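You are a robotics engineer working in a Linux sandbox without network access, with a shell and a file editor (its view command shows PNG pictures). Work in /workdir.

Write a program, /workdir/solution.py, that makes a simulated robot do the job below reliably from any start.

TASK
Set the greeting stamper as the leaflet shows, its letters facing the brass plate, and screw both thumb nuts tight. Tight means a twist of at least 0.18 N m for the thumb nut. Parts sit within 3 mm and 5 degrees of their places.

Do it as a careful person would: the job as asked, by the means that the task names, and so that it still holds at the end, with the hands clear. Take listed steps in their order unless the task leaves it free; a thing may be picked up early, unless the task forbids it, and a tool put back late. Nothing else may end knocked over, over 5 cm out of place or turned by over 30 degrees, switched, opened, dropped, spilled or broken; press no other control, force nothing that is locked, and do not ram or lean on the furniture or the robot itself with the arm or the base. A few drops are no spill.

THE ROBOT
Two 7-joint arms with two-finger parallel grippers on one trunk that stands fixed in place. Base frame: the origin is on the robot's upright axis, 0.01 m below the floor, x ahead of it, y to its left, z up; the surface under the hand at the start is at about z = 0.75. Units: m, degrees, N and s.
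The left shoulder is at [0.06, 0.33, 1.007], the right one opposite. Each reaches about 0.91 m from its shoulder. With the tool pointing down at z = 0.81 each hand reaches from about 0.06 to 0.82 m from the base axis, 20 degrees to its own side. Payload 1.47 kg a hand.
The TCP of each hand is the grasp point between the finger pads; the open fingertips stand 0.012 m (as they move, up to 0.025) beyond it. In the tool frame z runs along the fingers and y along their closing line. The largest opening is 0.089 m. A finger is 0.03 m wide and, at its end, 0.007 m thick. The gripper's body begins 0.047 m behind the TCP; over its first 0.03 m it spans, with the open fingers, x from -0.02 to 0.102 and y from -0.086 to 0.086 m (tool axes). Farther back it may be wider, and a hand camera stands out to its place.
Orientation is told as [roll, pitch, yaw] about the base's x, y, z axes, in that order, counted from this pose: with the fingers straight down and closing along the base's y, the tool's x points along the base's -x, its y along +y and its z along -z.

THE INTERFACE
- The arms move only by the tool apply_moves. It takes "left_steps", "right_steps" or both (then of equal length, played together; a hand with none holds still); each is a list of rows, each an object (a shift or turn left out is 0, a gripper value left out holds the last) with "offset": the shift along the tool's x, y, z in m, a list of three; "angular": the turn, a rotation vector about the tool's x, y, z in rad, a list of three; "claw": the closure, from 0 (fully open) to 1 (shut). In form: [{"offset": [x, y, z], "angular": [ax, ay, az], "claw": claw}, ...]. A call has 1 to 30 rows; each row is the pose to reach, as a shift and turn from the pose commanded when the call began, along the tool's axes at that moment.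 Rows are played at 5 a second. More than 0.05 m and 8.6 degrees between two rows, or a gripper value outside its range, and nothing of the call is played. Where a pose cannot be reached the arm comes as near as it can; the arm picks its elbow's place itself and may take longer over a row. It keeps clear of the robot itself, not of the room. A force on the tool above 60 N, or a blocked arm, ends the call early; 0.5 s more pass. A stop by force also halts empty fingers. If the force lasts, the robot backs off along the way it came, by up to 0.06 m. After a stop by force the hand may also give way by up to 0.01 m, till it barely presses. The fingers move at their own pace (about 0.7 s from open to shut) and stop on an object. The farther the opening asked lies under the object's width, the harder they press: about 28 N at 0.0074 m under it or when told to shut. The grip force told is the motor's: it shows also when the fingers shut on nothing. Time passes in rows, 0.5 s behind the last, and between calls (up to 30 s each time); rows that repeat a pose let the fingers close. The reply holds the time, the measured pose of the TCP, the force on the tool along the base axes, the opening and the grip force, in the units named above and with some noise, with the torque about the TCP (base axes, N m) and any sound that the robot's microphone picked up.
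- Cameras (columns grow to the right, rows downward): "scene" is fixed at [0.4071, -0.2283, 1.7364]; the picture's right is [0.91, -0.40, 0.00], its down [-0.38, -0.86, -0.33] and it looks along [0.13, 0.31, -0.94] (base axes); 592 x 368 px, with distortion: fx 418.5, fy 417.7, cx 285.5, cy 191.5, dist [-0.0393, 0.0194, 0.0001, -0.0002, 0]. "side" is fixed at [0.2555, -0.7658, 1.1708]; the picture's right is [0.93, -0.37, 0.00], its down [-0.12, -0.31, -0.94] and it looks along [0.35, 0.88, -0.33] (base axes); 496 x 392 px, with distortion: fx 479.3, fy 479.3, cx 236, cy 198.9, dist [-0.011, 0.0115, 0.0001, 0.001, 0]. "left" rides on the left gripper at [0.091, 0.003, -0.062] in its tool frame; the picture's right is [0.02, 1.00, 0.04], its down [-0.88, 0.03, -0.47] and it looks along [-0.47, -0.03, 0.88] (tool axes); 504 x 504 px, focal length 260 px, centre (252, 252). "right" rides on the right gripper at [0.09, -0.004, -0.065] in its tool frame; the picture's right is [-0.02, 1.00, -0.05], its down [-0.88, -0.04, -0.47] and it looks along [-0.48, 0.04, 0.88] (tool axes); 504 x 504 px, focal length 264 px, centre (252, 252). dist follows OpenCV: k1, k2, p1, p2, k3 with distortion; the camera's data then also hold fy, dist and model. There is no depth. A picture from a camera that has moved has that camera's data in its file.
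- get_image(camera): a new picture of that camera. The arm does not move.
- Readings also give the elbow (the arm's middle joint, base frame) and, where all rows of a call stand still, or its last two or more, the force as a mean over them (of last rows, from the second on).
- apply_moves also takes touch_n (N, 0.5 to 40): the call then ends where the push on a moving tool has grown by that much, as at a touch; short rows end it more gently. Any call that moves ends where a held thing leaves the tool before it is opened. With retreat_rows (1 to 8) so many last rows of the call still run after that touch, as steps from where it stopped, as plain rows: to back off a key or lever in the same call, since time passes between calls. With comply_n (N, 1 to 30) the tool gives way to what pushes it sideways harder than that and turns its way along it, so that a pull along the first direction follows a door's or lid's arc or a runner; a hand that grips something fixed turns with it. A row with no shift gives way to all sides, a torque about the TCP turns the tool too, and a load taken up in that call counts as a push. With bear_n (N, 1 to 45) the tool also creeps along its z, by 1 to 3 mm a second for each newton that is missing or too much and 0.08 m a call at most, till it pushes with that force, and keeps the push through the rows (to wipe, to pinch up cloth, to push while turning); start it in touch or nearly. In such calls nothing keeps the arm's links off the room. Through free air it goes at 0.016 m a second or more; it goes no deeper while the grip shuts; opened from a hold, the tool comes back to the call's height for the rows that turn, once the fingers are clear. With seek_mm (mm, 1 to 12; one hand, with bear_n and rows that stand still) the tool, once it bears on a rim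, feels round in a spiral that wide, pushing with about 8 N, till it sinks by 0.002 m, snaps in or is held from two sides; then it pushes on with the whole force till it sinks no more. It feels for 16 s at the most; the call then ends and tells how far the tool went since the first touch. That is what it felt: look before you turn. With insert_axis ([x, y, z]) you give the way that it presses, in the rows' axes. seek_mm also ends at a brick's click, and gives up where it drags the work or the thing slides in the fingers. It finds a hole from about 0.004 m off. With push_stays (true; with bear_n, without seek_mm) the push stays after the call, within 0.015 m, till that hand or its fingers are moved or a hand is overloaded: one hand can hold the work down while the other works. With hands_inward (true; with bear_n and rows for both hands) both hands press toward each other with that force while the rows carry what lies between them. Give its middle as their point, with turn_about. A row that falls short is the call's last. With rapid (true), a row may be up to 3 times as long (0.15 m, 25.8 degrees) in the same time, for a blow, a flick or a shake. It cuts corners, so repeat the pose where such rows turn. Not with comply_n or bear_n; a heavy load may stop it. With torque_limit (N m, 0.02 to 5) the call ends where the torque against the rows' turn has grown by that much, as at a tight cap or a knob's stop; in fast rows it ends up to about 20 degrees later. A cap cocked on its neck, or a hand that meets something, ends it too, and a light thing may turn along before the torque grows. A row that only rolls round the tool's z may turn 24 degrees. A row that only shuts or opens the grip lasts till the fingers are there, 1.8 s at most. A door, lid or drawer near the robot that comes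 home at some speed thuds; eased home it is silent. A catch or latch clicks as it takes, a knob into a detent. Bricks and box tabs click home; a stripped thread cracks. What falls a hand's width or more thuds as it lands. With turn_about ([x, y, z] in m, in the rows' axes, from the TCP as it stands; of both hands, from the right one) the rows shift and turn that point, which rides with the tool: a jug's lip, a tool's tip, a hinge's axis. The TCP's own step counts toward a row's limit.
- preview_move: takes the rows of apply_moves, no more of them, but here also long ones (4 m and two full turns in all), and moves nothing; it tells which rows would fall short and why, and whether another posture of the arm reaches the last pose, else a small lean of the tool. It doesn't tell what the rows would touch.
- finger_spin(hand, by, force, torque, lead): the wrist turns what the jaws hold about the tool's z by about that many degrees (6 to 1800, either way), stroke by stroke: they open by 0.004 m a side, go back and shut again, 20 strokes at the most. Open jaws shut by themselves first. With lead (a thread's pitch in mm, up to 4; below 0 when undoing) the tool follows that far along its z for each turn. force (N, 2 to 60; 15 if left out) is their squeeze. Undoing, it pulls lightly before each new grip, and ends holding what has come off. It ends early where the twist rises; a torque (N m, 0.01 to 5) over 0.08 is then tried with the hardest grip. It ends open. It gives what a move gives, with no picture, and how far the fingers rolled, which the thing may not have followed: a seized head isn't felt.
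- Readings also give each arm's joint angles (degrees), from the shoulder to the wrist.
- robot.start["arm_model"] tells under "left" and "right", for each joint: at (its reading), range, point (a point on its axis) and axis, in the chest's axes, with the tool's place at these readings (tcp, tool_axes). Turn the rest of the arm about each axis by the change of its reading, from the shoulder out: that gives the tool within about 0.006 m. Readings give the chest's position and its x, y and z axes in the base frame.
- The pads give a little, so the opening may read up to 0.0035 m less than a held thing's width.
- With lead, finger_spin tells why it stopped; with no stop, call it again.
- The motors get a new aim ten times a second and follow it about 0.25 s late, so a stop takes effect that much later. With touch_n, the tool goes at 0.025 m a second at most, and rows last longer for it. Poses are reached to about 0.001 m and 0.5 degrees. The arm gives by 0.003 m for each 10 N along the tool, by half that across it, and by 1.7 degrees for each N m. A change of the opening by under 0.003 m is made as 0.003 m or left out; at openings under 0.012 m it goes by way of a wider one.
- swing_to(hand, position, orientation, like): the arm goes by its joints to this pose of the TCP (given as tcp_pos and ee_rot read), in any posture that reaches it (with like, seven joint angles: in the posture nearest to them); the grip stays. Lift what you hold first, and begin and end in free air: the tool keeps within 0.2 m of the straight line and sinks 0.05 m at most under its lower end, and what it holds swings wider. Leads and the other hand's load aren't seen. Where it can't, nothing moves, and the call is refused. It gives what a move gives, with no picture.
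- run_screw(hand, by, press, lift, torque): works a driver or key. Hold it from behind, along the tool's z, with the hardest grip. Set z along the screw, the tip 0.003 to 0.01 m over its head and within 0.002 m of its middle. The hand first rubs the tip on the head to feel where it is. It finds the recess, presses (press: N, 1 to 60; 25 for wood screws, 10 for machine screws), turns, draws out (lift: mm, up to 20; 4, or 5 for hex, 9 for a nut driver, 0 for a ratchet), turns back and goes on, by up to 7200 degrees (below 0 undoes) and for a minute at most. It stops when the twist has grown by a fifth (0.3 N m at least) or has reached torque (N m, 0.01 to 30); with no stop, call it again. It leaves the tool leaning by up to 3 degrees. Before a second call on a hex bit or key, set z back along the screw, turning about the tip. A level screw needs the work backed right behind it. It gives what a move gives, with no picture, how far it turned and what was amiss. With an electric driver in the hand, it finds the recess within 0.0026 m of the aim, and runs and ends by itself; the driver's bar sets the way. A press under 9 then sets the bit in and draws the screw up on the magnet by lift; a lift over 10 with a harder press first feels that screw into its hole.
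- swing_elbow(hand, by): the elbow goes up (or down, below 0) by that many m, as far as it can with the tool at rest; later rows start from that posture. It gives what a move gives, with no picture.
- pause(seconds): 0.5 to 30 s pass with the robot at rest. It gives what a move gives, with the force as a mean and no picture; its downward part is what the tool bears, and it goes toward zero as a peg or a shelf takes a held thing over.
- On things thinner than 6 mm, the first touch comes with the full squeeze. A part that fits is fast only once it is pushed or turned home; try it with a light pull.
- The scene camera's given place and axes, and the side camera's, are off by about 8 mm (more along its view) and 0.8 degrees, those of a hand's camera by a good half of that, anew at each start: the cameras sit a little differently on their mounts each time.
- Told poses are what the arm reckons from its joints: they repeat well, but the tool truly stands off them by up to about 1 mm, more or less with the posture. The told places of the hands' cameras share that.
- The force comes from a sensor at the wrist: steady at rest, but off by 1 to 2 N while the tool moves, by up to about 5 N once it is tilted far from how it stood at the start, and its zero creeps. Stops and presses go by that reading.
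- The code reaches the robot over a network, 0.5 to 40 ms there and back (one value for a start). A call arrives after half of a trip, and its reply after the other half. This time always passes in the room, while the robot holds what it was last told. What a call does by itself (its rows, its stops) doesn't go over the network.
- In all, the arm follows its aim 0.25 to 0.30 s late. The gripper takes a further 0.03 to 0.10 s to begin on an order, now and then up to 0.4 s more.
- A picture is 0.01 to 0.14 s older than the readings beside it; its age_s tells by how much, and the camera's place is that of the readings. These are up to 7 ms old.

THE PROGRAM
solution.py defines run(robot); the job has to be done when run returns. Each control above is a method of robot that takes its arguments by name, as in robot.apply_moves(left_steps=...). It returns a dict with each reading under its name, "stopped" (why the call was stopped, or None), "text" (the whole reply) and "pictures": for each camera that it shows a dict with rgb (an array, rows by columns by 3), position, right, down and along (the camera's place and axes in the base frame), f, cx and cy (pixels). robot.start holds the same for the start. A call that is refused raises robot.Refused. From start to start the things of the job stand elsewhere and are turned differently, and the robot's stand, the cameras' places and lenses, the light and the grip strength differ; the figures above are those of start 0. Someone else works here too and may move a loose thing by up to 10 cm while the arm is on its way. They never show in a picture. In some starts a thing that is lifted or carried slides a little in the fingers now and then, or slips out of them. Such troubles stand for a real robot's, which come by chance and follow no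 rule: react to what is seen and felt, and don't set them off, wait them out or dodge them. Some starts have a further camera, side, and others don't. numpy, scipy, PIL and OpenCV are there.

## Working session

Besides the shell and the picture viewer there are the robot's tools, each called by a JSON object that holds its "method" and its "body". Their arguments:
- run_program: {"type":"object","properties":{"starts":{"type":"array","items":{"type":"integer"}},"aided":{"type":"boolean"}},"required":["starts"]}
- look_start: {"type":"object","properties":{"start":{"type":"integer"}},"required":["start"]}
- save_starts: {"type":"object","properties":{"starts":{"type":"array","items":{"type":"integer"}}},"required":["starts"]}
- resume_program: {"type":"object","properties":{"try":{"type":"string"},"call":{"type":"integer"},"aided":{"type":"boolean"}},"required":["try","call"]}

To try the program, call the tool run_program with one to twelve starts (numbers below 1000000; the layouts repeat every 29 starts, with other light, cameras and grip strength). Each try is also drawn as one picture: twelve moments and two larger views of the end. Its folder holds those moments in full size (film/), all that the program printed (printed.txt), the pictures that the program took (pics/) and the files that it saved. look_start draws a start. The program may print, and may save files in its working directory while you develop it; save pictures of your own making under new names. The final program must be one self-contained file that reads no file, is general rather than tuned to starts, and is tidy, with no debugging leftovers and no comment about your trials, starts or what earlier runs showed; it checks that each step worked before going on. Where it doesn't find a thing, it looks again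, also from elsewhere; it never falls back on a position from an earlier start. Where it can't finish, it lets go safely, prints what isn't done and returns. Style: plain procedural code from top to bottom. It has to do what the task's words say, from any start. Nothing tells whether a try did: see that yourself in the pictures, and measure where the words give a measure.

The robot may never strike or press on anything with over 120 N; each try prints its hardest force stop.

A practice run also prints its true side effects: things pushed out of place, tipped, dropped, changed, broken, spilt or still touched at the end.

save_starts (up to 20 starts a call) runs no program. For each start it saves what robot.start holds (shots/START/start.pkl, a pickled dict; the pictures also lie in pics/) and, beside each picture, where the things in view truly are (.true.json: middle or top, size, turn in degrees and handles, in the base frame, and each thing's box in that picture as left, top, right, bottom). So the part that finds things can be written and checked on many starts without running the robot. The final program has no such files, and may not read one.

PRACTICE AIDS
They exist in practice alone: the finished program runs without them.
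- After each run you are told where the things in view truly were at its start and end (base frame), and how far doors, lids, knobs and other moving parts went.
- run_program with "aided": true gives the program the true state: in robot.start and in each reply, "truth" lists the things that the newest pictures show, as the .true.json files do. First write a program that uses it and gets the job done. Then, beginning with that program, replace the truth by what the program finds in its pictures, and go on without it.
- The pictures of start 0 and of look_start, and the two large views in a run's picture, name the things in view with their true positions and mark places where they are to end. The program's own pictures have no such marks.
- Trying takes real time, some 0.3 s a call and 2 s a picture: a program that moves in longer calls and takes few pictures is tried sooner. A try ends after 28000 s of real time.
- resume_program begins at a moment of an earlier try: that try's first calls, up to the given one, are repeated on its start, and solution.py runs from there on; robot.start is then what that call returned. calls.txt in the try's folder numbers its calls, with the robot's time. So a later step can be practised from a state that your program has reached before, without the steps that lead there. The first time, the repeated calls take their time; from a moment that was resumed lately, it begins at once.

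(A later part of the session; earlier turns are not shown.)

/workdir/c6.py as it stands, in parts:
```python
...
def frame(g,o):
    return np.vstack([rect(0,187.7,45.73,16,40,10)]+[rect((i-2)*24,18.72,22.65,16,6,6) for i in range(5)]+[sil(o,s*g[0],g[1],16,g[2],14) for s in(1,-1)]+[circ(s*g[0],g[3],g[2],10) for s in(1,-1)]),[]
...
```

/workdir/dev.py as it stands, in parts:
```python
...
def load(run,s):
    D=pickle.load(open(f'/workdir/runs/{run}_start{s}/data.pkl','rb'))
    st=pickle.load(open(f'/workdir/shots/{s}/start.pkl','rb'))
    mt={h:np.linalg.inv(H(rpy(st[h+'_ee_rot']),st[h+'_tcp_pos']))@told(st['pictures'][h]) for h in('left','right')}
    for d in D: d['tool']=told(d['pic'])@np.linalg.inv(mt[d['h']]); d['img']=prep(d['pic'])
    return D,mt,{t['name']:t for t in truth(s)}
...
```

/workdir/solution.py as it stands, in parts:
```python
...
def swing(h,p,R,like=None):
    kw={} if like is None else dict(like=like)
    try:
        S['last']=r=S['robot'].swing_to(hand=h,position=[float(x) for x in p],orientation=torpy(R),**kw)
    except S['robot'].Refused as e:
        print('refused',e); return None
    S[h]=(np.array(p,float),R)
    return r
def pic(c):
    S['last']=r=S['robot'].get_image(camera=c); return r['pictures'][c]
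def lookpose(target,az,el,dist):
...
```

View /workdir/v/a.png

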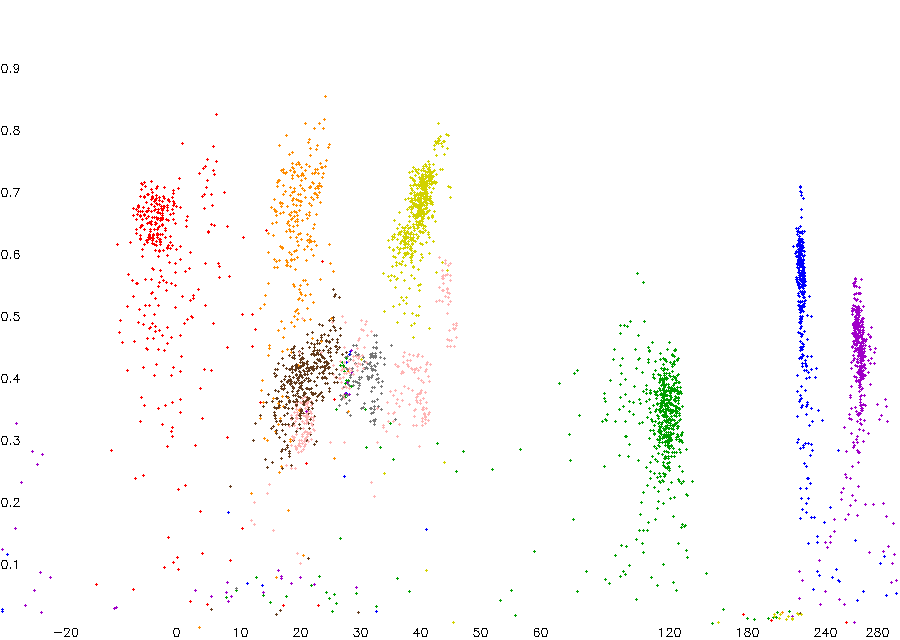

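View /workdir/v/b.png

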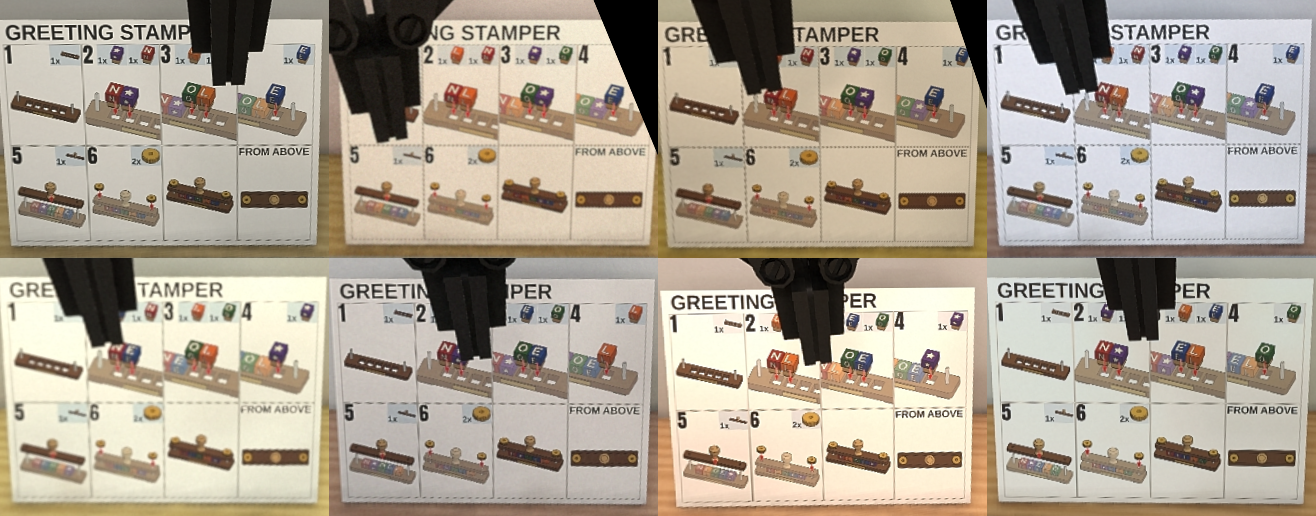

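```bash
cd /workdir; mkdir -p src
cat > src/p1.py <<'E'
"""Assemble the greeting stamper: five type blocks, the cover and two thumb nuts.

Lengths are in mm and angles in degrees, except at the robot's interface.
Poses are 4x4 matrices in the base frame. All that is known is kept in the dict `job`.
"""
import itertools

import cv2
import numpy as np
from numpy.linalg import inv, norm
from scipy.optimize import least_squares
from scipy.spatial.transform import Rotation

SIDE = {"left": 1, "right": -1}
DOWN = np.diag([-1.0, 1.0, -1.0, 1.0])
UP = np.array([0.0, 0.0, 1.0])


# ---------------------------------------------------------------- geometry

def nudge(values):
    """Pose(s) from shift and rotation vector, given as the last axis of six values."""
    values = np.asarray(values, float)
    poses = np.tile(np.eye(4), values.shape[:-1] + (1, 1))
    poses[..., :3, :3] = Rotation.from_rotvec(values[..., 3:6], degrees=True).as_matrix()
    poses[..., :3, 3] = values[..., :3]
    return poses


def shift(x=0.0, y=0.0, z=0.0):
    pose = np.eye(4)
    pose[:3, 3] = x, y, z
    return pose


def turn(x=0.0, y=0.0, z=0.0):
    return nudge([0, 0, 0, x, y, z])


def moved_to(pose, position):
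    return shift(*(position - pose[:3, 3])) @ pose


def apply(pose, points):
    return np.asarray(points, float) @ pose[:3, :3].T + pose[:3, 3]


def rotation_vector(pose):
    return Rotation.from_matrix(pose[:3, :3]).as_rotvec(degrees=True)


def apart(first, second):
    """Distance and angle between two poses."""
    between = inv(first) @ second
    return norm(between[:3, 3]), norm(rotation_vector(between))


def unit(vector):
    return vector / np.maximum(norm(vector, axis=-1, keepdims=True), 1e-9)


def bearing(vector):
    return np.degrees(np.arctan2(vector[1], vector[0]))


def wrap(angle, period=360):
    return (angle + period / 2) % period - period / 2


def lean_of(axis):
    """The rotation vector that tips the vertical over into this axis."""
    angle = np.degrees(np.arccos(np.clip(axis[2], -1, 1)))
    return unit(np.array([-axis[1], axis[0], 0.0])) * angle


def lean_and_yaw(pose):
    lean = lean_of(pose[:3, 2])
    return lean, bearing((turn(*-lean) @ pose)[:3, 0])


def box(x, y, z, rounded=False):
    """A solid from its three extents: (pose, half sizes, is it an upright cylinder)."""
    extents = np.array([x, y, z], float)
    return shift(*extents.mean(1)), np.ptp(extents, axis=1) / 2, rounded


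def cylinder(x, radius, z):
    return box((x - radius, x + radius), (-radius, radius), z, True)


def clearance(points, solids):
    """The least distance from the points to the solids, below zero inside one."""
    least = np.inf
    middle = points.mean(0)
    extent = norm(points - middle, axis=1).max()
    for pose, half, rounded in solids:
        if norm(pose[:3, 3] - middle) - norm(half) - extent > min(least, 40):
            continue
        local = (points - pose[:3, 3]) @ pose[:3, :3]
        over = np.abs(local) - half
        if rounded:
            over = np.c_[np.hypot(local[:, 0], local[:, 1]) - half[0], over[:, 2]]
        least = min(least, (norm(np.maximum(over, 0), axis=1) + np.minimum(over.max(1), 0)).min())
    return min(least, 40)


def hidden(eye, points, solids, margin):
    """Which points the solids, grown by the margin, hide from the eye."""
    covered = np.zeros(len(points), bool)
    for pose, half, rounded in solids:
        origin = apply(inv(pose), eye)
        rays = apply(inv(pose), points) - origin
        with np.errstate(all="ignore"):
            cuts = np.array([(sign * (half + margin) - origin) / rays for sign in (-1, 1)])
            enter, leave = cuts.min(0).max(1), cuts.max(0).min(1)
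            if rounded:
                a, b = (rays[:, :2] ** 2).sum(1), rays[:, :2] @ origin[:2]
                root = np.sqrt(b * b - a * (origin[:2] @ origin[:2] - (half[0] + margin) ** 2))
                enter, leave = np.maximum(enter, (-b - root) / a), np.minimum(leave, (root - b) / a)
        covered |= (enter < leave) & (enter < 1) & (leave > 0)
    return covered


# ---------------------------------------------------------------- shapes of the parts and the hand
# An edge sample is a point and its direction. The parts' sizes are multiplied by job["scale"].
# The brass plate and the blocks' front letters lie on each part's -y side.

def line(start, end, count, trim=0.12):
    start, end = np.array(start, float), np.array(end, float)
    points = start + (end - start) * np.linspace(trim, 1 - trim, count)[:, None]
    return np.c_[points, np.tile(unit(end - start), (count, 1))]


def rectangle(x, length, width, z, counts, trim=0.14):
    corners = [(x + a * length / 2, b * width / 2, z) for a, b in ((-1, -1), (1, -1), (1, 1), (-1, 1))]
    return np.vstack([line(corners[i], corners[(i + 1) % 4], counts[i % 2], trim) for i in range(4)])


def uprights(length, width, z, count):
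    return np.vstack([line((a * length / 2, b * width / 2, z[0]), (a * length / 2, b * width / 2, z[1]), count)
                      for a in (-1, 1) for b in (-1, 1)])


def circle(x, radius, z, count):
    a = np.arange(count) * 2 * np.pi / count
    return np.c_[x + radius * np.cos(a), radius * np.sin(a), 0 * a + z, -np.sin(a), np.cos(a), 0 * a]


POCKETS = (-48, -24, 0, 24, 48)
STUDS = (-78, 78)
FRAME_TOP, BLOCK_TOP, COVER_TOP, STUD_TOP = 15.5, 30, 40, 50
HEAD_MIDDLE = 22.5
HEAD_HALF = np.array([10.8, 13.8, 7.5])

SHAPES = {
    "frame": {
        "solids": [box((-94, 94), (-23, 23), (0, FRAME_TOP))] + [cylinder(x, 3, (0, STUD_TOP)) for x in STUDS],
        "edges": np.vstack([rectangle(0, 187.7, 45.73, FRAME_TOP, (44, 12), 0.1)]
                           + [rectangle(x, 18.72, 22.65, FRAME_TOP, (5, 6)) for x in POCKETS]),
        "barrels": [(x, 3.1, (17, 49), 10) for x in STUDS]},
    "block": {
        "solids": [box((-10.8, 10.8), (-13.8, 13.8), (15, BLOCK_TOP)), box((-9, 9), (-11, 11), (0, 15))],
        "edges": np.vstack([rectangle(0, 21.55, 27.6, z, (9, 11)) for z in (14.8, BLOCK_TOP)]
                           + [uprights(21.55, 27.6, (15, BLOCK_TOP), 6), uprights(18, 22, (3, 15), 5)]),
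        "barrels": []},
    "cover": {
        "solids": [box((-94, 94), (-14, 14), (0, 10)), cylinder(0, 15, (39, 50)), cylinder(0, 11, (10, 56))],
        "edges": np.vstack([rectangle(0, 187.65, 27.85, 10, (40, 8), 0.16), circle(0, 14.9, 50, 24)]
                           + [circle(x, 3.2, 10, 14) for x in STUDS]),
        "barrels": [(0, 14.9, (41, 50), 4)]},
    "nut": {
        "solids": [cylinder(0, 13, (4.6, 11.8)), cylinder(0, 8, (0, 13))],
        "edges": np.vstack([circle(0, 13.1, 4.6, 30), circle(0, 13.1, 11.7, 30), circle(0, 3, 12.9, 16)]),
        "barrels": [(0, 13.1, (4.6, 11.7), 4)]},
}

# Outline of one finger in the tool frame, fully open and shut.
FINGER_EDGES = {
    "open": np.vstack([line((-14.45, 44.43, -22), (-14.45, 44.43, 6), 24, 0),
                       line((-10.5, 44.29, 10.53), (10.5, 44.29, 10.53), 16, 0),
                       line((15.12, 46.5, 10.53), (15.12, 49.8, 10.53), 5, 0),
                       line((15.85, 51.35, -4), (15.85, 51.35, 7.5), 10, 0)]),
    "shut": np.vstack([line((15.07, 2.2, 22.66), (15.07, 5.2, 22.66), 5, 0),
                       line((15.97, 5.98, 6), (15.97, 5.98, 21), 10, 0),
                       line((10.22, 8, 10.52), (10.22, 11, 10.52), 5, 0),
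                       line((8.13, 12.92, -12), (8.13, 12.92, 5), 12, 0)]),
}
FULL_OPENING = 88.8


def kind_of(name):
    """Parts are named like "frame", "red block" or "first nut"."""
    return name.split()[-1]


def solids_of(job, name, pose):
    scale = job["scale"]
    return [(pose @ shift(*place[:3, 3] * scale), half * scale, rounded)
            for place, half, rounded in SHAPES[kind_of(name)]["solids"]]


def other_solids(job, *left_out):
    return [solid for name, pose in job["parts"].items() if name not in left_out
            for solid in solids_of(job, name, pose)]


def fingertip(opening):
    """How far the fingertips stand beyond the TCP at this opening."""
    return np.sqrt(55 ** 2 - (opening / 2 - 8.95) ** 2) - 30.2


def hand_solids(opening):
    """Fingers, links and body in the tool frame."""
    inner, tip = opening / 2, fingertip(opening)
    solids = [box((-38, 38), (-56, 56), (-150, -47))]
    for side in (-1, 1):
        solids += [box((-16, 16), (side * inner, side * (inner + 7)), (tip - 14, tip)),
                   box((-16, 16), (side * inner, side * (inner + 13)), (tip - 48, tip - 14)),
                   box((-19, 19), (side * (inner - 3), side * (inner + 24)), (-50, tip - 46)),
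                   box((-12, 12), (side * inner, side * (inner * 0.6 + 60)), (-80, tip - 60))]
    return solids


def surface_points(solids, spacing):
    clouds = []
    for pose, half, rounded in solids:
        step = spacing * max(1, half.min() / 10)
        grid = np.array(list(itertools.product(*[np.linspace(-1, 1, int(2 * h / step) + 2) for h in half])))
        grid = grid[np.abs(grid).max(1) == 1]
        if rounded:
            grid[:, :2] /= np.maximum(norm(grid[:, :2], axis=1, keepdims=True), 1)
        clouds.append(apply(pose, grid * half))
    return np.vstack(clouds)


def hand_points(job, hand, opening):
    """Points all over the hand with its camera, bracket and plug, in the tool frame."""
    camera = job["camera"][hand]
    extras = [(camera @ shift(z=-13), np.full(3, 15.0), False), box((-66, -38), (-28, 28), (-120, -70)),
              box((38, 85), (-10, 10), (-120, -85)), cylinder(0, 45, (-290, -150))]
    return surface_points(hand_solids(opening) + extras, 9)


E
cat > src/p2.py <<'E'
# ---------------------------------------------------------------- moving the arms

def tool_pose(job, hand):
    reply = job["reply"]
    pose = shift(*np.array(reply[hand + "_tcp_pos"]) * 1000)
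    pose[:3, :3] = Rotation.from_euler("xyz", reply[hand + "_ee_rot"], degrees=True).as_matrix()
    return pose @ DOWN


def opening_of(job, hand):
    return job["reply"][hand + "_width"] * 1000


def heading(job, hand, point):
    return bearing(point - job["shoulder"][hand])


def posture(job, hand, tool):
    """With the elbow up: the wrist's place, its distance from the shoulder, its bend and its roll.

    The roll runs from 0 to 360; the last joint's stops lie at both ends.
    """
    along = tool[:3, 2]
    flange = tool[:3, 3] - 247 * along - job["shoulder"][hand]
    forearm = unit(flange)
    for _ in range(4):
        outward = unit(forearm - (forearm @ along) * along)
        wrist = flange - 76 * outward
        span = norm(wrist)
        sag = np.arccos(np.clip((span ** 2 + 351.2 ** 2 - 297.7 ** 2) / (2 * span * 351.2), -1, 1)) + 0.2225
        forearm = wrist / span * np.cos(sag) - unit(UP - wrist * wrist[2] / span ** 2) * np.sin(sag)
    roll = SIDE[hand] * -bearing((-outward @ tool[:3, 0], outward @ tool[:3, 1])) % 360
    return wrist + job["shoulder"][hand], span, np.degrees(np.arccos(forearm @ along)), roll


def reachable(job, hand, tool):
    wrist, span, bend, roll = posture(job, hand, tool)
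    return (260 < span < 636 and 22 < bend < 140 and 28 < roll < 332
            and wrist[2] > job["board_top"] + 130 and wrist[0] > 230 and SIDE[hand] * tool[1, 3] > -200)


def path_between(job, hand, start, end, start_roll=None, step=35, angle_step=7.5):
    """Poses along the straight way, turning the way round that the wrist's stops allow."""
    lean, yaw = np.transpose(np.array([lean_and_yaw(pose @ DOWN) for pose in (start, end)], object))
    if start_roll is None:
        start_roll = posture(job, hand, start)[3]
    expected = (SIDE[hand] * (posture(job, hand, end)[3] - start_roll)
                + wrap(heading(job, hand, end[:3, 3]) - heading(job, hand, start[:3, 3])))
    swing = expected + wrap(yaw[1] - yaw[0] - expected)
    way = end[:3, 3] - start[:3, 3]
    count = 1 + int(max(norm(way) / step, (abs(swing) + norm(lean[1] - lean[0])) / angle_step))
    return [shift(*start[:3, 3] + way * t) @ turn(*lean[0] + (lean[1] - lean[0]) * t)
            @ turn(z=yaw[0] + swing * t) @ DOWN for t in np.arange(1, count + 1) / count]


def play(job, hand, poses, opening=None, **options):
    """Send the tool through the poses. Returns why it stopped, or None."""
    for first in range(0, len(poses), 30):
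        batch = poses[first:first + 30]
        steps = [inv(job["aim"][hand]) @ pose for pose in batch]
        rows = [{"offset": (step[:3, 3] / 1000).tolist(), "angular": np.radians(rotation_vector(step)).tolist()}
                for step in steps]
        if opening is not None:
            rows[0]["claw"] = float(np.clip(1 - opening / FULL_OPENING, 0, 1))
        job["reply"] = job["robot"].apply_moves(**{hand + "_steps": rows}, **options)
        reached, stopped = tool_pose(job, hand), job["reply"]["stopped"]
        error = inv(batch[-1]) @ reached
        error = np.r_[error[:3, 3], rotation_vector(error)]
        # Small errors are mostly the joints' play; larger ones mean that the commanded pose was changed.
        if stopped or np.abs(error).max() > 3:
            error *= np.abs(error) > 0.7
        else:
            error *= np.where(np.abs(error) > 1.2, 0.8, 0.1)
        job["aim"][hand] = batch[-1] @ nudge(error)
        if stopped or apart(reached, batch[-1])[0] > 6:
            return stopped or "fell short"
    return None


def glide(job, hand, target, opening=None, step=35, **options):
    roll = job["reply"][hand + "_joint angles"][6] + 180
    return play(job, hand, path_between(job, hand, job["aim"][hand], target, roll, step), opening, **options)


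def set_opening(job, hand, opening):
    play(job, hand, [job["aim"][hand]] * 3, opening)
    return opening_of(job, hand)


def rise(job, hand, height):
    return glide(job, hand, shift(z=height) @ job["aim"][hand], step=15)


def upright_tool(job, hand, position, roll, outward_lean=0.0):
    """A downward tool pose, by the wrist's roll and the fingers' lean away from the shoulder."""
    ahead = heading(job, hand, np.array(position, float))
    return shift(*position) @ turn(z=ahead) @ turn(y=-outward_lean) @ turn(z=SIDE[hand] * roll) @ DOWN


def straighten_arm(job, hand):
    """In free air, bring the arm back to its plain posture with the elbow up."""
    tool = job["aim"][hand]
    joints = job["reply"][hand + "_joint angles"]
    if abs(joints[2]) < 20:
        return
    like = [float(-SIDE[hand] * heading(job, hand, tool[:3, 3])), 0.0, 0.0, joints[3], 0.0, 70.0,
            float(posture(job, hand, tool)[3] - 180)]
    angles = Rotation.from_matrix((tool @ DOWN)[:3, :3]).as_euler("xyz", degrees=True)
    try:
        job["reply"] = job["robot"].swing_to(hand=hand, position=(tool[:3, 3] / 1000).tolist(),
                                             orientation=angles.tolist(), like=like)
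    except job["robot"].Refused:
        return
    if apart(tool_pose(job, hand), tool)[0] > 3:
        job["aim"][hand] = tool_pose(job, hand)


def park(job, hand):
    """Take a hand up and back to its own side, out of the other's way."""
    rest = upright_tool(job, hand, job["shoulder"][hand] + [360, 70 * SIDE[hand], 0], 70)
    if apart(job["aim"][hand], rest)[0] < 10:
        return
    headroom = job["board_top"] + 150 - job["aim"][hand][2, 3]
    if headroom > 0:
        rise(job, hand, headroom)
    glide(job, hand, rest)
    straighten_arm(job, hand)


def travel(job, hand, target, held=None):
    """Go up, across and down to the target, no higher than the things on the way ask for.

    `held` is the name and the pose in the tool frame of what the hand carries. Returns whether it arrived.
    """
    park(job, "left" if hand == "right" else "right")
    points = hand_points(job, hand, opening_of(job, hand))
    if held:
        points = np.vstack([points, surface_points(solids_of(job, *held), 9)])
    solids = other_solids(job, held and held[0]) + job["furniture"]
    start, roll = job["aim"][hand], job["reply"][hand + "_joint angles"][6] + 180
    ends = min(clearance(apply(pose, points), solids) for pose in (start, target))
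    for height in min(start[2, 3], target[2, 3]) + np.arange(0, 200, 12):
        raised = [shift(z=max(0, height - pose[2, 3])) @ pose for pose in (start, target)]
        across = path_between(job, hand, *raised, roll, step=25)
        if all(clearance(apply(pose, points), solids) > np.clip(ends - 3, 12, 18) for pose in raised + across):
            break
    ascent, descent = ([shift(z=z) @ pose for z in np.arange(0, height - pose[2, 3] - 0.1, 15)] + [top]
                       for pose, top in zip((start, target), raised))
    if play(job, hand, ascent[1:] + [raised[0]] + across + descent[::-1]):
        return False
    if abs(job["reply"][hand + "_joint angles"][2]) > 35:
        try:
            job["reply"] = job["robot"].swing_elbow(hand=hand, by=0.2)
        except job["robot"].Refused:
            pass
    return True


E
cat > src/p3.py <<'E'
# ---------------------------------------------------------------- pictures and edge fitting

def told_camera(picture):
    pose = shift(*np.array(picture["position"]) * 1000)
    axes = np.array([picture["right"], picture["down"], picture["along"]]).T
    pose[:3, :3] = Rotation.from_matrix(axes).as_matrix()
    return pose


def make_view(job, hand, picture):
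    smooth = cv2.GaussianBlur(np.asarray(picture["rgb"], np.float32), (0, 0), 0.7)
    return {"hand": hand, "tool": told_camera(picture) @ inv(job["told_camera"][hand]),
            "opening": opening_of(job, hand), "image": smooth,
            "focal": picture["f"], "centre": np.array([picture["cx"], picture["cy"]]) - 0.5}


def take_view(job, hand):
    job["reply"] = job["robot"].pause(seconds=0.5)
    return make_view(job, hand, job["robot"].get_image(camera=hand)["pictures"][hand])


def camera_of(job, view):
    return view["tool"] @ job["camera"][view["hand"]]


def to_pixels(view, points):
    """Pixels of points given in the camera's own frame."""
    return points[..., :2] / np.maximum(points[..., 2:], 1) * view["focal"] + view["centre"]


def project(job, view, points):
    return to_pixels(view, apply(inv(camera_of(job, view)), points))


def on_plane(job, view, pixel, height):
    """Where the ray through a pixel meets the level plane at this height."""
    camera = camera_of(job, view)
    ray = camera[:3, :3] @ np.r_[(pixel - view["centre"]) / view["focal"], 1]
    return camera[:3, 3] + ray * (height - camera[2, 3]) / min(ray[2], -1e-3)


def lookup(image, pixels):
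    """The image's values at a two-dimensional array of pixels."""
    pixels = pixels.astype(np.float32)
    return cv2.remap(image, pixels[..., 0], pixels[..., 1], cv2.INTER_LINEAR, borderMode=cv2.BORDER_REPLICATE)


def in_sight(job, view, points, solids=(), margin=1.5):
    """Which points lie in the picture, hidden neither by the hand nor by the solids."""
    pixels = project(job, view, points)
    inside = (pixels.min(1) > 5) & (pixels < np.array(view["image"].shape[1::-1]) - 6).all(1)
    hand = [(view["tool"] @ pose, half, rounded) for pose, half, rounded in hand_solids(view["opening"])]
    inside[inside] = ~hidden(camera_of(job, view)[:3, 3], points[inside], hand + list(solids), margin)
    return inside


def visible_edges(job, view, name, pose):
    """The part's edge samples, at nominal size, that this view shows."""
    shape = SHAPES[kind_of(name)]
    eye = apply(inv(pose), camera_of(job, view)[:3, 3]) / job["scale"]
    samples = [shape["edges"]]
    for x, radius, (low, high), count in shape["barrels"]:
        for side in (-1, 1):
            a = np.arctan2(eye[1], eye[0] - x) + side * np.arccos(min(1, radius / np.hypot(eye[0] - x, eye[1])))
            foot = (x + radius * np.cos(a), radius * np.sin(a))
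            samples.append(line(foot + (low,), foot + (high,), count))
    samples = np.vstack(samples)
    samples = samples[~hidden(eye, samples[:, :3], shape["solids"], -0.3)]
    return samples[in_sight(job, view, apply(pose, samples[:, :3] * job["scale"]), other_solids(job, name))]


def trace(view, samples, poses):
    """Pixels and unit tangents of edge samples, for a stack of poses in the camera's frame."""
    rotations = np.swapaxes(poses[:, :3, :3], 1, 2)
    points = samples[:, :3] @ rotations + poses[:, None, :3, 3]
    pixels = to_pixels(view, points)
    return pixels, unit(to_pixels(view, points + samples[:, 3:] @ rotations) - pixels)


def nearest_edges(view, pixels, tangents, reach):
    """Search across each sample for an edge. Returns its pixel, the normal and whether there is one."""
    normals = tangents[:, ::-1] * [1, -1]
    steps = np.arange(-reach - 1, reach + 1.01, 0.5)
    across = pixels[:, None] + normals[:, None] * steps[:, None]
    profile = np.mean([lookup(view["image"], across + tangents[:, None] * t) for t in (-1, 0, 1)], 0)
    slope = norm(profile[:, 2:] - profile[:, :-2], axis=2)
    peaks = (slope[:, 1:-1] >= slope[:, 2:]) & (slope[:, 1:-1] >= slope[:, :-2])
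    best = np.argmax(np.sqrt(slope[:, 1:-1]) * peaks * np.exp(-0.6 * (steps[2:-2] / reach) ** 2), 1)
    index = np.arange(len(pixels))
    before, top, after = (slope[index, best + k] for k in range(3))
    offsets = steps[best + 2] + 0.25 * np.clip((before - after) / np.minimum(before - 2 * top + after, -1e-6), -1, 1)
    return pixels + normals * offsets[:, None], normals, peaks[index, best] & (top > 4.5)


def search_edges(sights, place, trials):
    """Of the trial parameters, those that put the samples on the clearest edges.

    `sights` lists (view, samples); `place` maps a stack of parameters to a stack of poses for each sight.
    """
    scores = []
    softened = [cv2.GaussianBlur(view["image"], (0, 0), 0.9) for view, _ in sights]
    for batch in np.array_split(trials, 1 + len(trials) // 1500):
        score = np.zeros(len(batch))
        for (view, samples), image, poses in zip(sights, softened, place(batch)):
            pixels, tangents = trace(view, samples, poses)
            across, along = (norm(lookup(image, pixels + way) - lookup(image, pixels - way), axis=2)
                             for way in (tangents[..., ::-1] * [1.5, -1.5], tangents * 1.5))
            score += np.tanh((across - along) / 35).sum(1)
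        scores.append(score)
    return trials[np.argmax(np.concatenate(scores))]


def fit_edges(sights, place, start, spread, reaches=(4, 3, 2, 1.5)):
    """Robust least squares on the edges, each parameter held to its start by its spread.

    Returns the parameters and the share of the samples that lie on an edge.
    """
    values, stiffness = np.array(start, float), 1 / np.maximum(spread, 1e-4) ** 2
    for reach in reaches:
        stack = values + np.vstack([np.zeros(len(values)), np.eye(len(values)) * 0.01])
        misses = []
        for (view, samples), poses in zip(sights, place(stack)):
            pixels, tangents = trace(view, samples, poses)
            edges, normals, found = nearest_edges(view, pixels[0], tangents[0], reach)
            misses.append(((pixels - edges) * normals).sum(2)[:, found])
        misses = np.hstack(misses)
        slopes, change = (misses[1:] - misses[0]) / 0.01, np.zeros(len(values))
        for _ in range(10):
            weighted = slopes / (1 + ((misses[0] + change @ slopes) / (0.35 * reach)) ** 2) ** 2
            change = -np.linalg.solve(weighted @ slopes.T + np.diag(stiffness),
                                      weighted @ misses[0] + stiffness * (values - start))
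        values += change
    return values, np.sum(np.abs(misses[0] + change @ slopes) < 0.8) / sum(len(s) for _, s in sights)


def trial_grid(ranges, steps):
    axes = [np.linspace(-r, r, 2 * int(np.ceil(r / step)) + 1) for r, step in zip(ranges, steps)]
    return np.stack(np.meshgrid(*axes), -1).reshape(-1, len(axes))


def fit_part(job, views, name, pose, ranges, spread, axes=None):
    """Fit a part's pose to the views. Returns the pose and the share of its edges that were found.

    It is sought within `ranges` and then refined within `spread`: six values each, along and about `axes`.
    """
    axes = shift(*pose[:3, 3]) if axes is None else axes
    sized = inv(axes) @ pose @ np.diag([job["scale"]] * 3 + [1])
    step = min(norm(camera_of(job, view)[:3, 3] - pose[:3, 3]) / view["focal"] for view in views) * 2.5
    angle_step = np.degrees(step / (85 if kind_of(name) in ("frame", "cover") else 16))
    values, quality = np.zeros(6), 0.0
    for stage in ("search", "fit"):
        sights = [(view, visible_edges(job, view, name, axes @ nudge(values) @ inv(axes) @ pose)) for view in views]
        sights = [(view, samples) for view, samples in sights if len(samples) >= 15]
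        if not sights:
            return pose, 0.0
        cameras = [inv(camera_of(job, view)) @ axes for view, _ in sights]

        def place(stack):
            return [camera @ nudge(stack) @ sized for camera in cameras]

        if stage == "search":
            values = search_edges(sights, place, trial_grid(ranges, [step] * 3 + [angle_step] * 3))
        else:
            values, quality = fit_edges(sights, place, values, np.array(spread))
    return axes @ nudge(values) @ inv(axes) @ pose, quality


def finger_sights(views):
    """The fingers' outlines, each against the brightest background of all the views with that opening."""
    sights = []
    for state, opening in (("open", FULL_OPENING), ("shut", 0)):
        alike = [view for view in views if abs(view["opening"] - opening) < 1]
        if alike:
            merged = dict(alike[0], image=np.mean([view["image"] for view in alike], 0))
            sights.append((merged, np.vstack([FINGER_EDGES[state], FINGER_EDGES[state] * [1, -1, 1, 1, -1, 1]])))
    return sights


def calibrate_on_fingers(job, hand, views):
    """Find how the camera truly sits on the hand from where it sees the fingers."""
    sights, told = finger_sights(views), job["told_camera"][hand]

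    def place(stack):
        return [inv(nudge(stack) @ told)] * len(sights)

    values = search_edges(sights, place, trial_grid((13, 13, 15, 0, 0, 0), [1.0] * 6))
    values, quality = fit_edges(sights, place, values, np.array([5, 5, 5, 0.8, 0.5, 0.8]))
    if quality > 0.6:
        job["camera"][hand] = nudge(values) @ told
    return quality > 0.6


E
cat > t1.py <<'E'
exec(''.join(open(f'src/p{i}.py').read() for i in (1,2,3)))
import pickle,time
np.set_printoptions(precision=2,suppress=True,linewidth=170)
cal,g=pickle.load(open('cal2.pkl','rb'))
def mkjob(s):
    st=pickle.load(open(f'shots/{s}/start.pkl','rb'))
    job=dict(reply=st,scale=1,parts={},board_top=750,furniture=[])
    job['told_camera']={h:inv(tool_pose(job,h))@told_camera(st['pictures'][h]) for h in SIDE};job['camera']=dict(job['told_camera'])
    job['shoulder']={h:np.array([60,330*SIDE[h],1007.]) for h in SIDE}
    return job
if __name__=='__main__':
  for s in (1,2,6,13):
    D=pickle.load(open(f'runs/004_start{s}/data.pkl','rb'));job=mkjob(s)
    for h in SIDE:
        A=[d for d in D if d['h']==h]
        V=[make_view(job,h,A[i]['pic']) for i in(0,5,3)];V[2]['opening']=0
        t=time.time();ok=calibrate_on_fingers(job,h,V);E=job['camera'][h]@inv(job['told_camera'][h])
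        print(s,h,ok,np.r_[E[:3,3],rotation_vector(E)]-cal[s,h][5:11],'%.1f'%(time.time()-t),np.array(posture(job,h,tool_pose(job,h))[1:]),job['reply'][h+'_joint angles'][5:])
E
python3 t1.py
```

```text
1 left True [ 0.01  0.01  0.   -0.02  0.26  0.04] 0.5 [428.89  66.9   27.74] [66.9, -150.3]
1 right True [-0.07  0.03  0.02  0.08 -0.11  0.09] 0.5 [408.57  70.06  22.58] [71.5, -146.1]
2 left True [ 0.   -0.   -0.02  0.05  0.   -0.01] 0.5 [444.57  75.86  24.84] [76.1, -150.5]
2 right True [ 0.02 -0.05 -0.01 -0.07  0.15 -0.19] 0.5 [436.3   85.57  15.27] [96.2, -133.0]
6 left True [ 0.05  0.13 -0.26 -0.12 -0.33  0.24] 0.5 [395.28  76.26  15.82] [81.4, -142.5]
6 right True [-0.1   0.01  0.07  0.08 -0.26  0.1 ] 0.5 [445.93  81.59  20.93] [89.6, -132.8]
13 left True [-0.05  0.1   0.12 -0.04  0.39  0.25] 0.5 [443.27  75.28  25.03] [75.5, -150.4]
13 right True [ 0.04  0.02  0.2  -0.23  0.27 -0.06] 0.5 [441.27  76.47  23.83] [77.5, -146.6]
```

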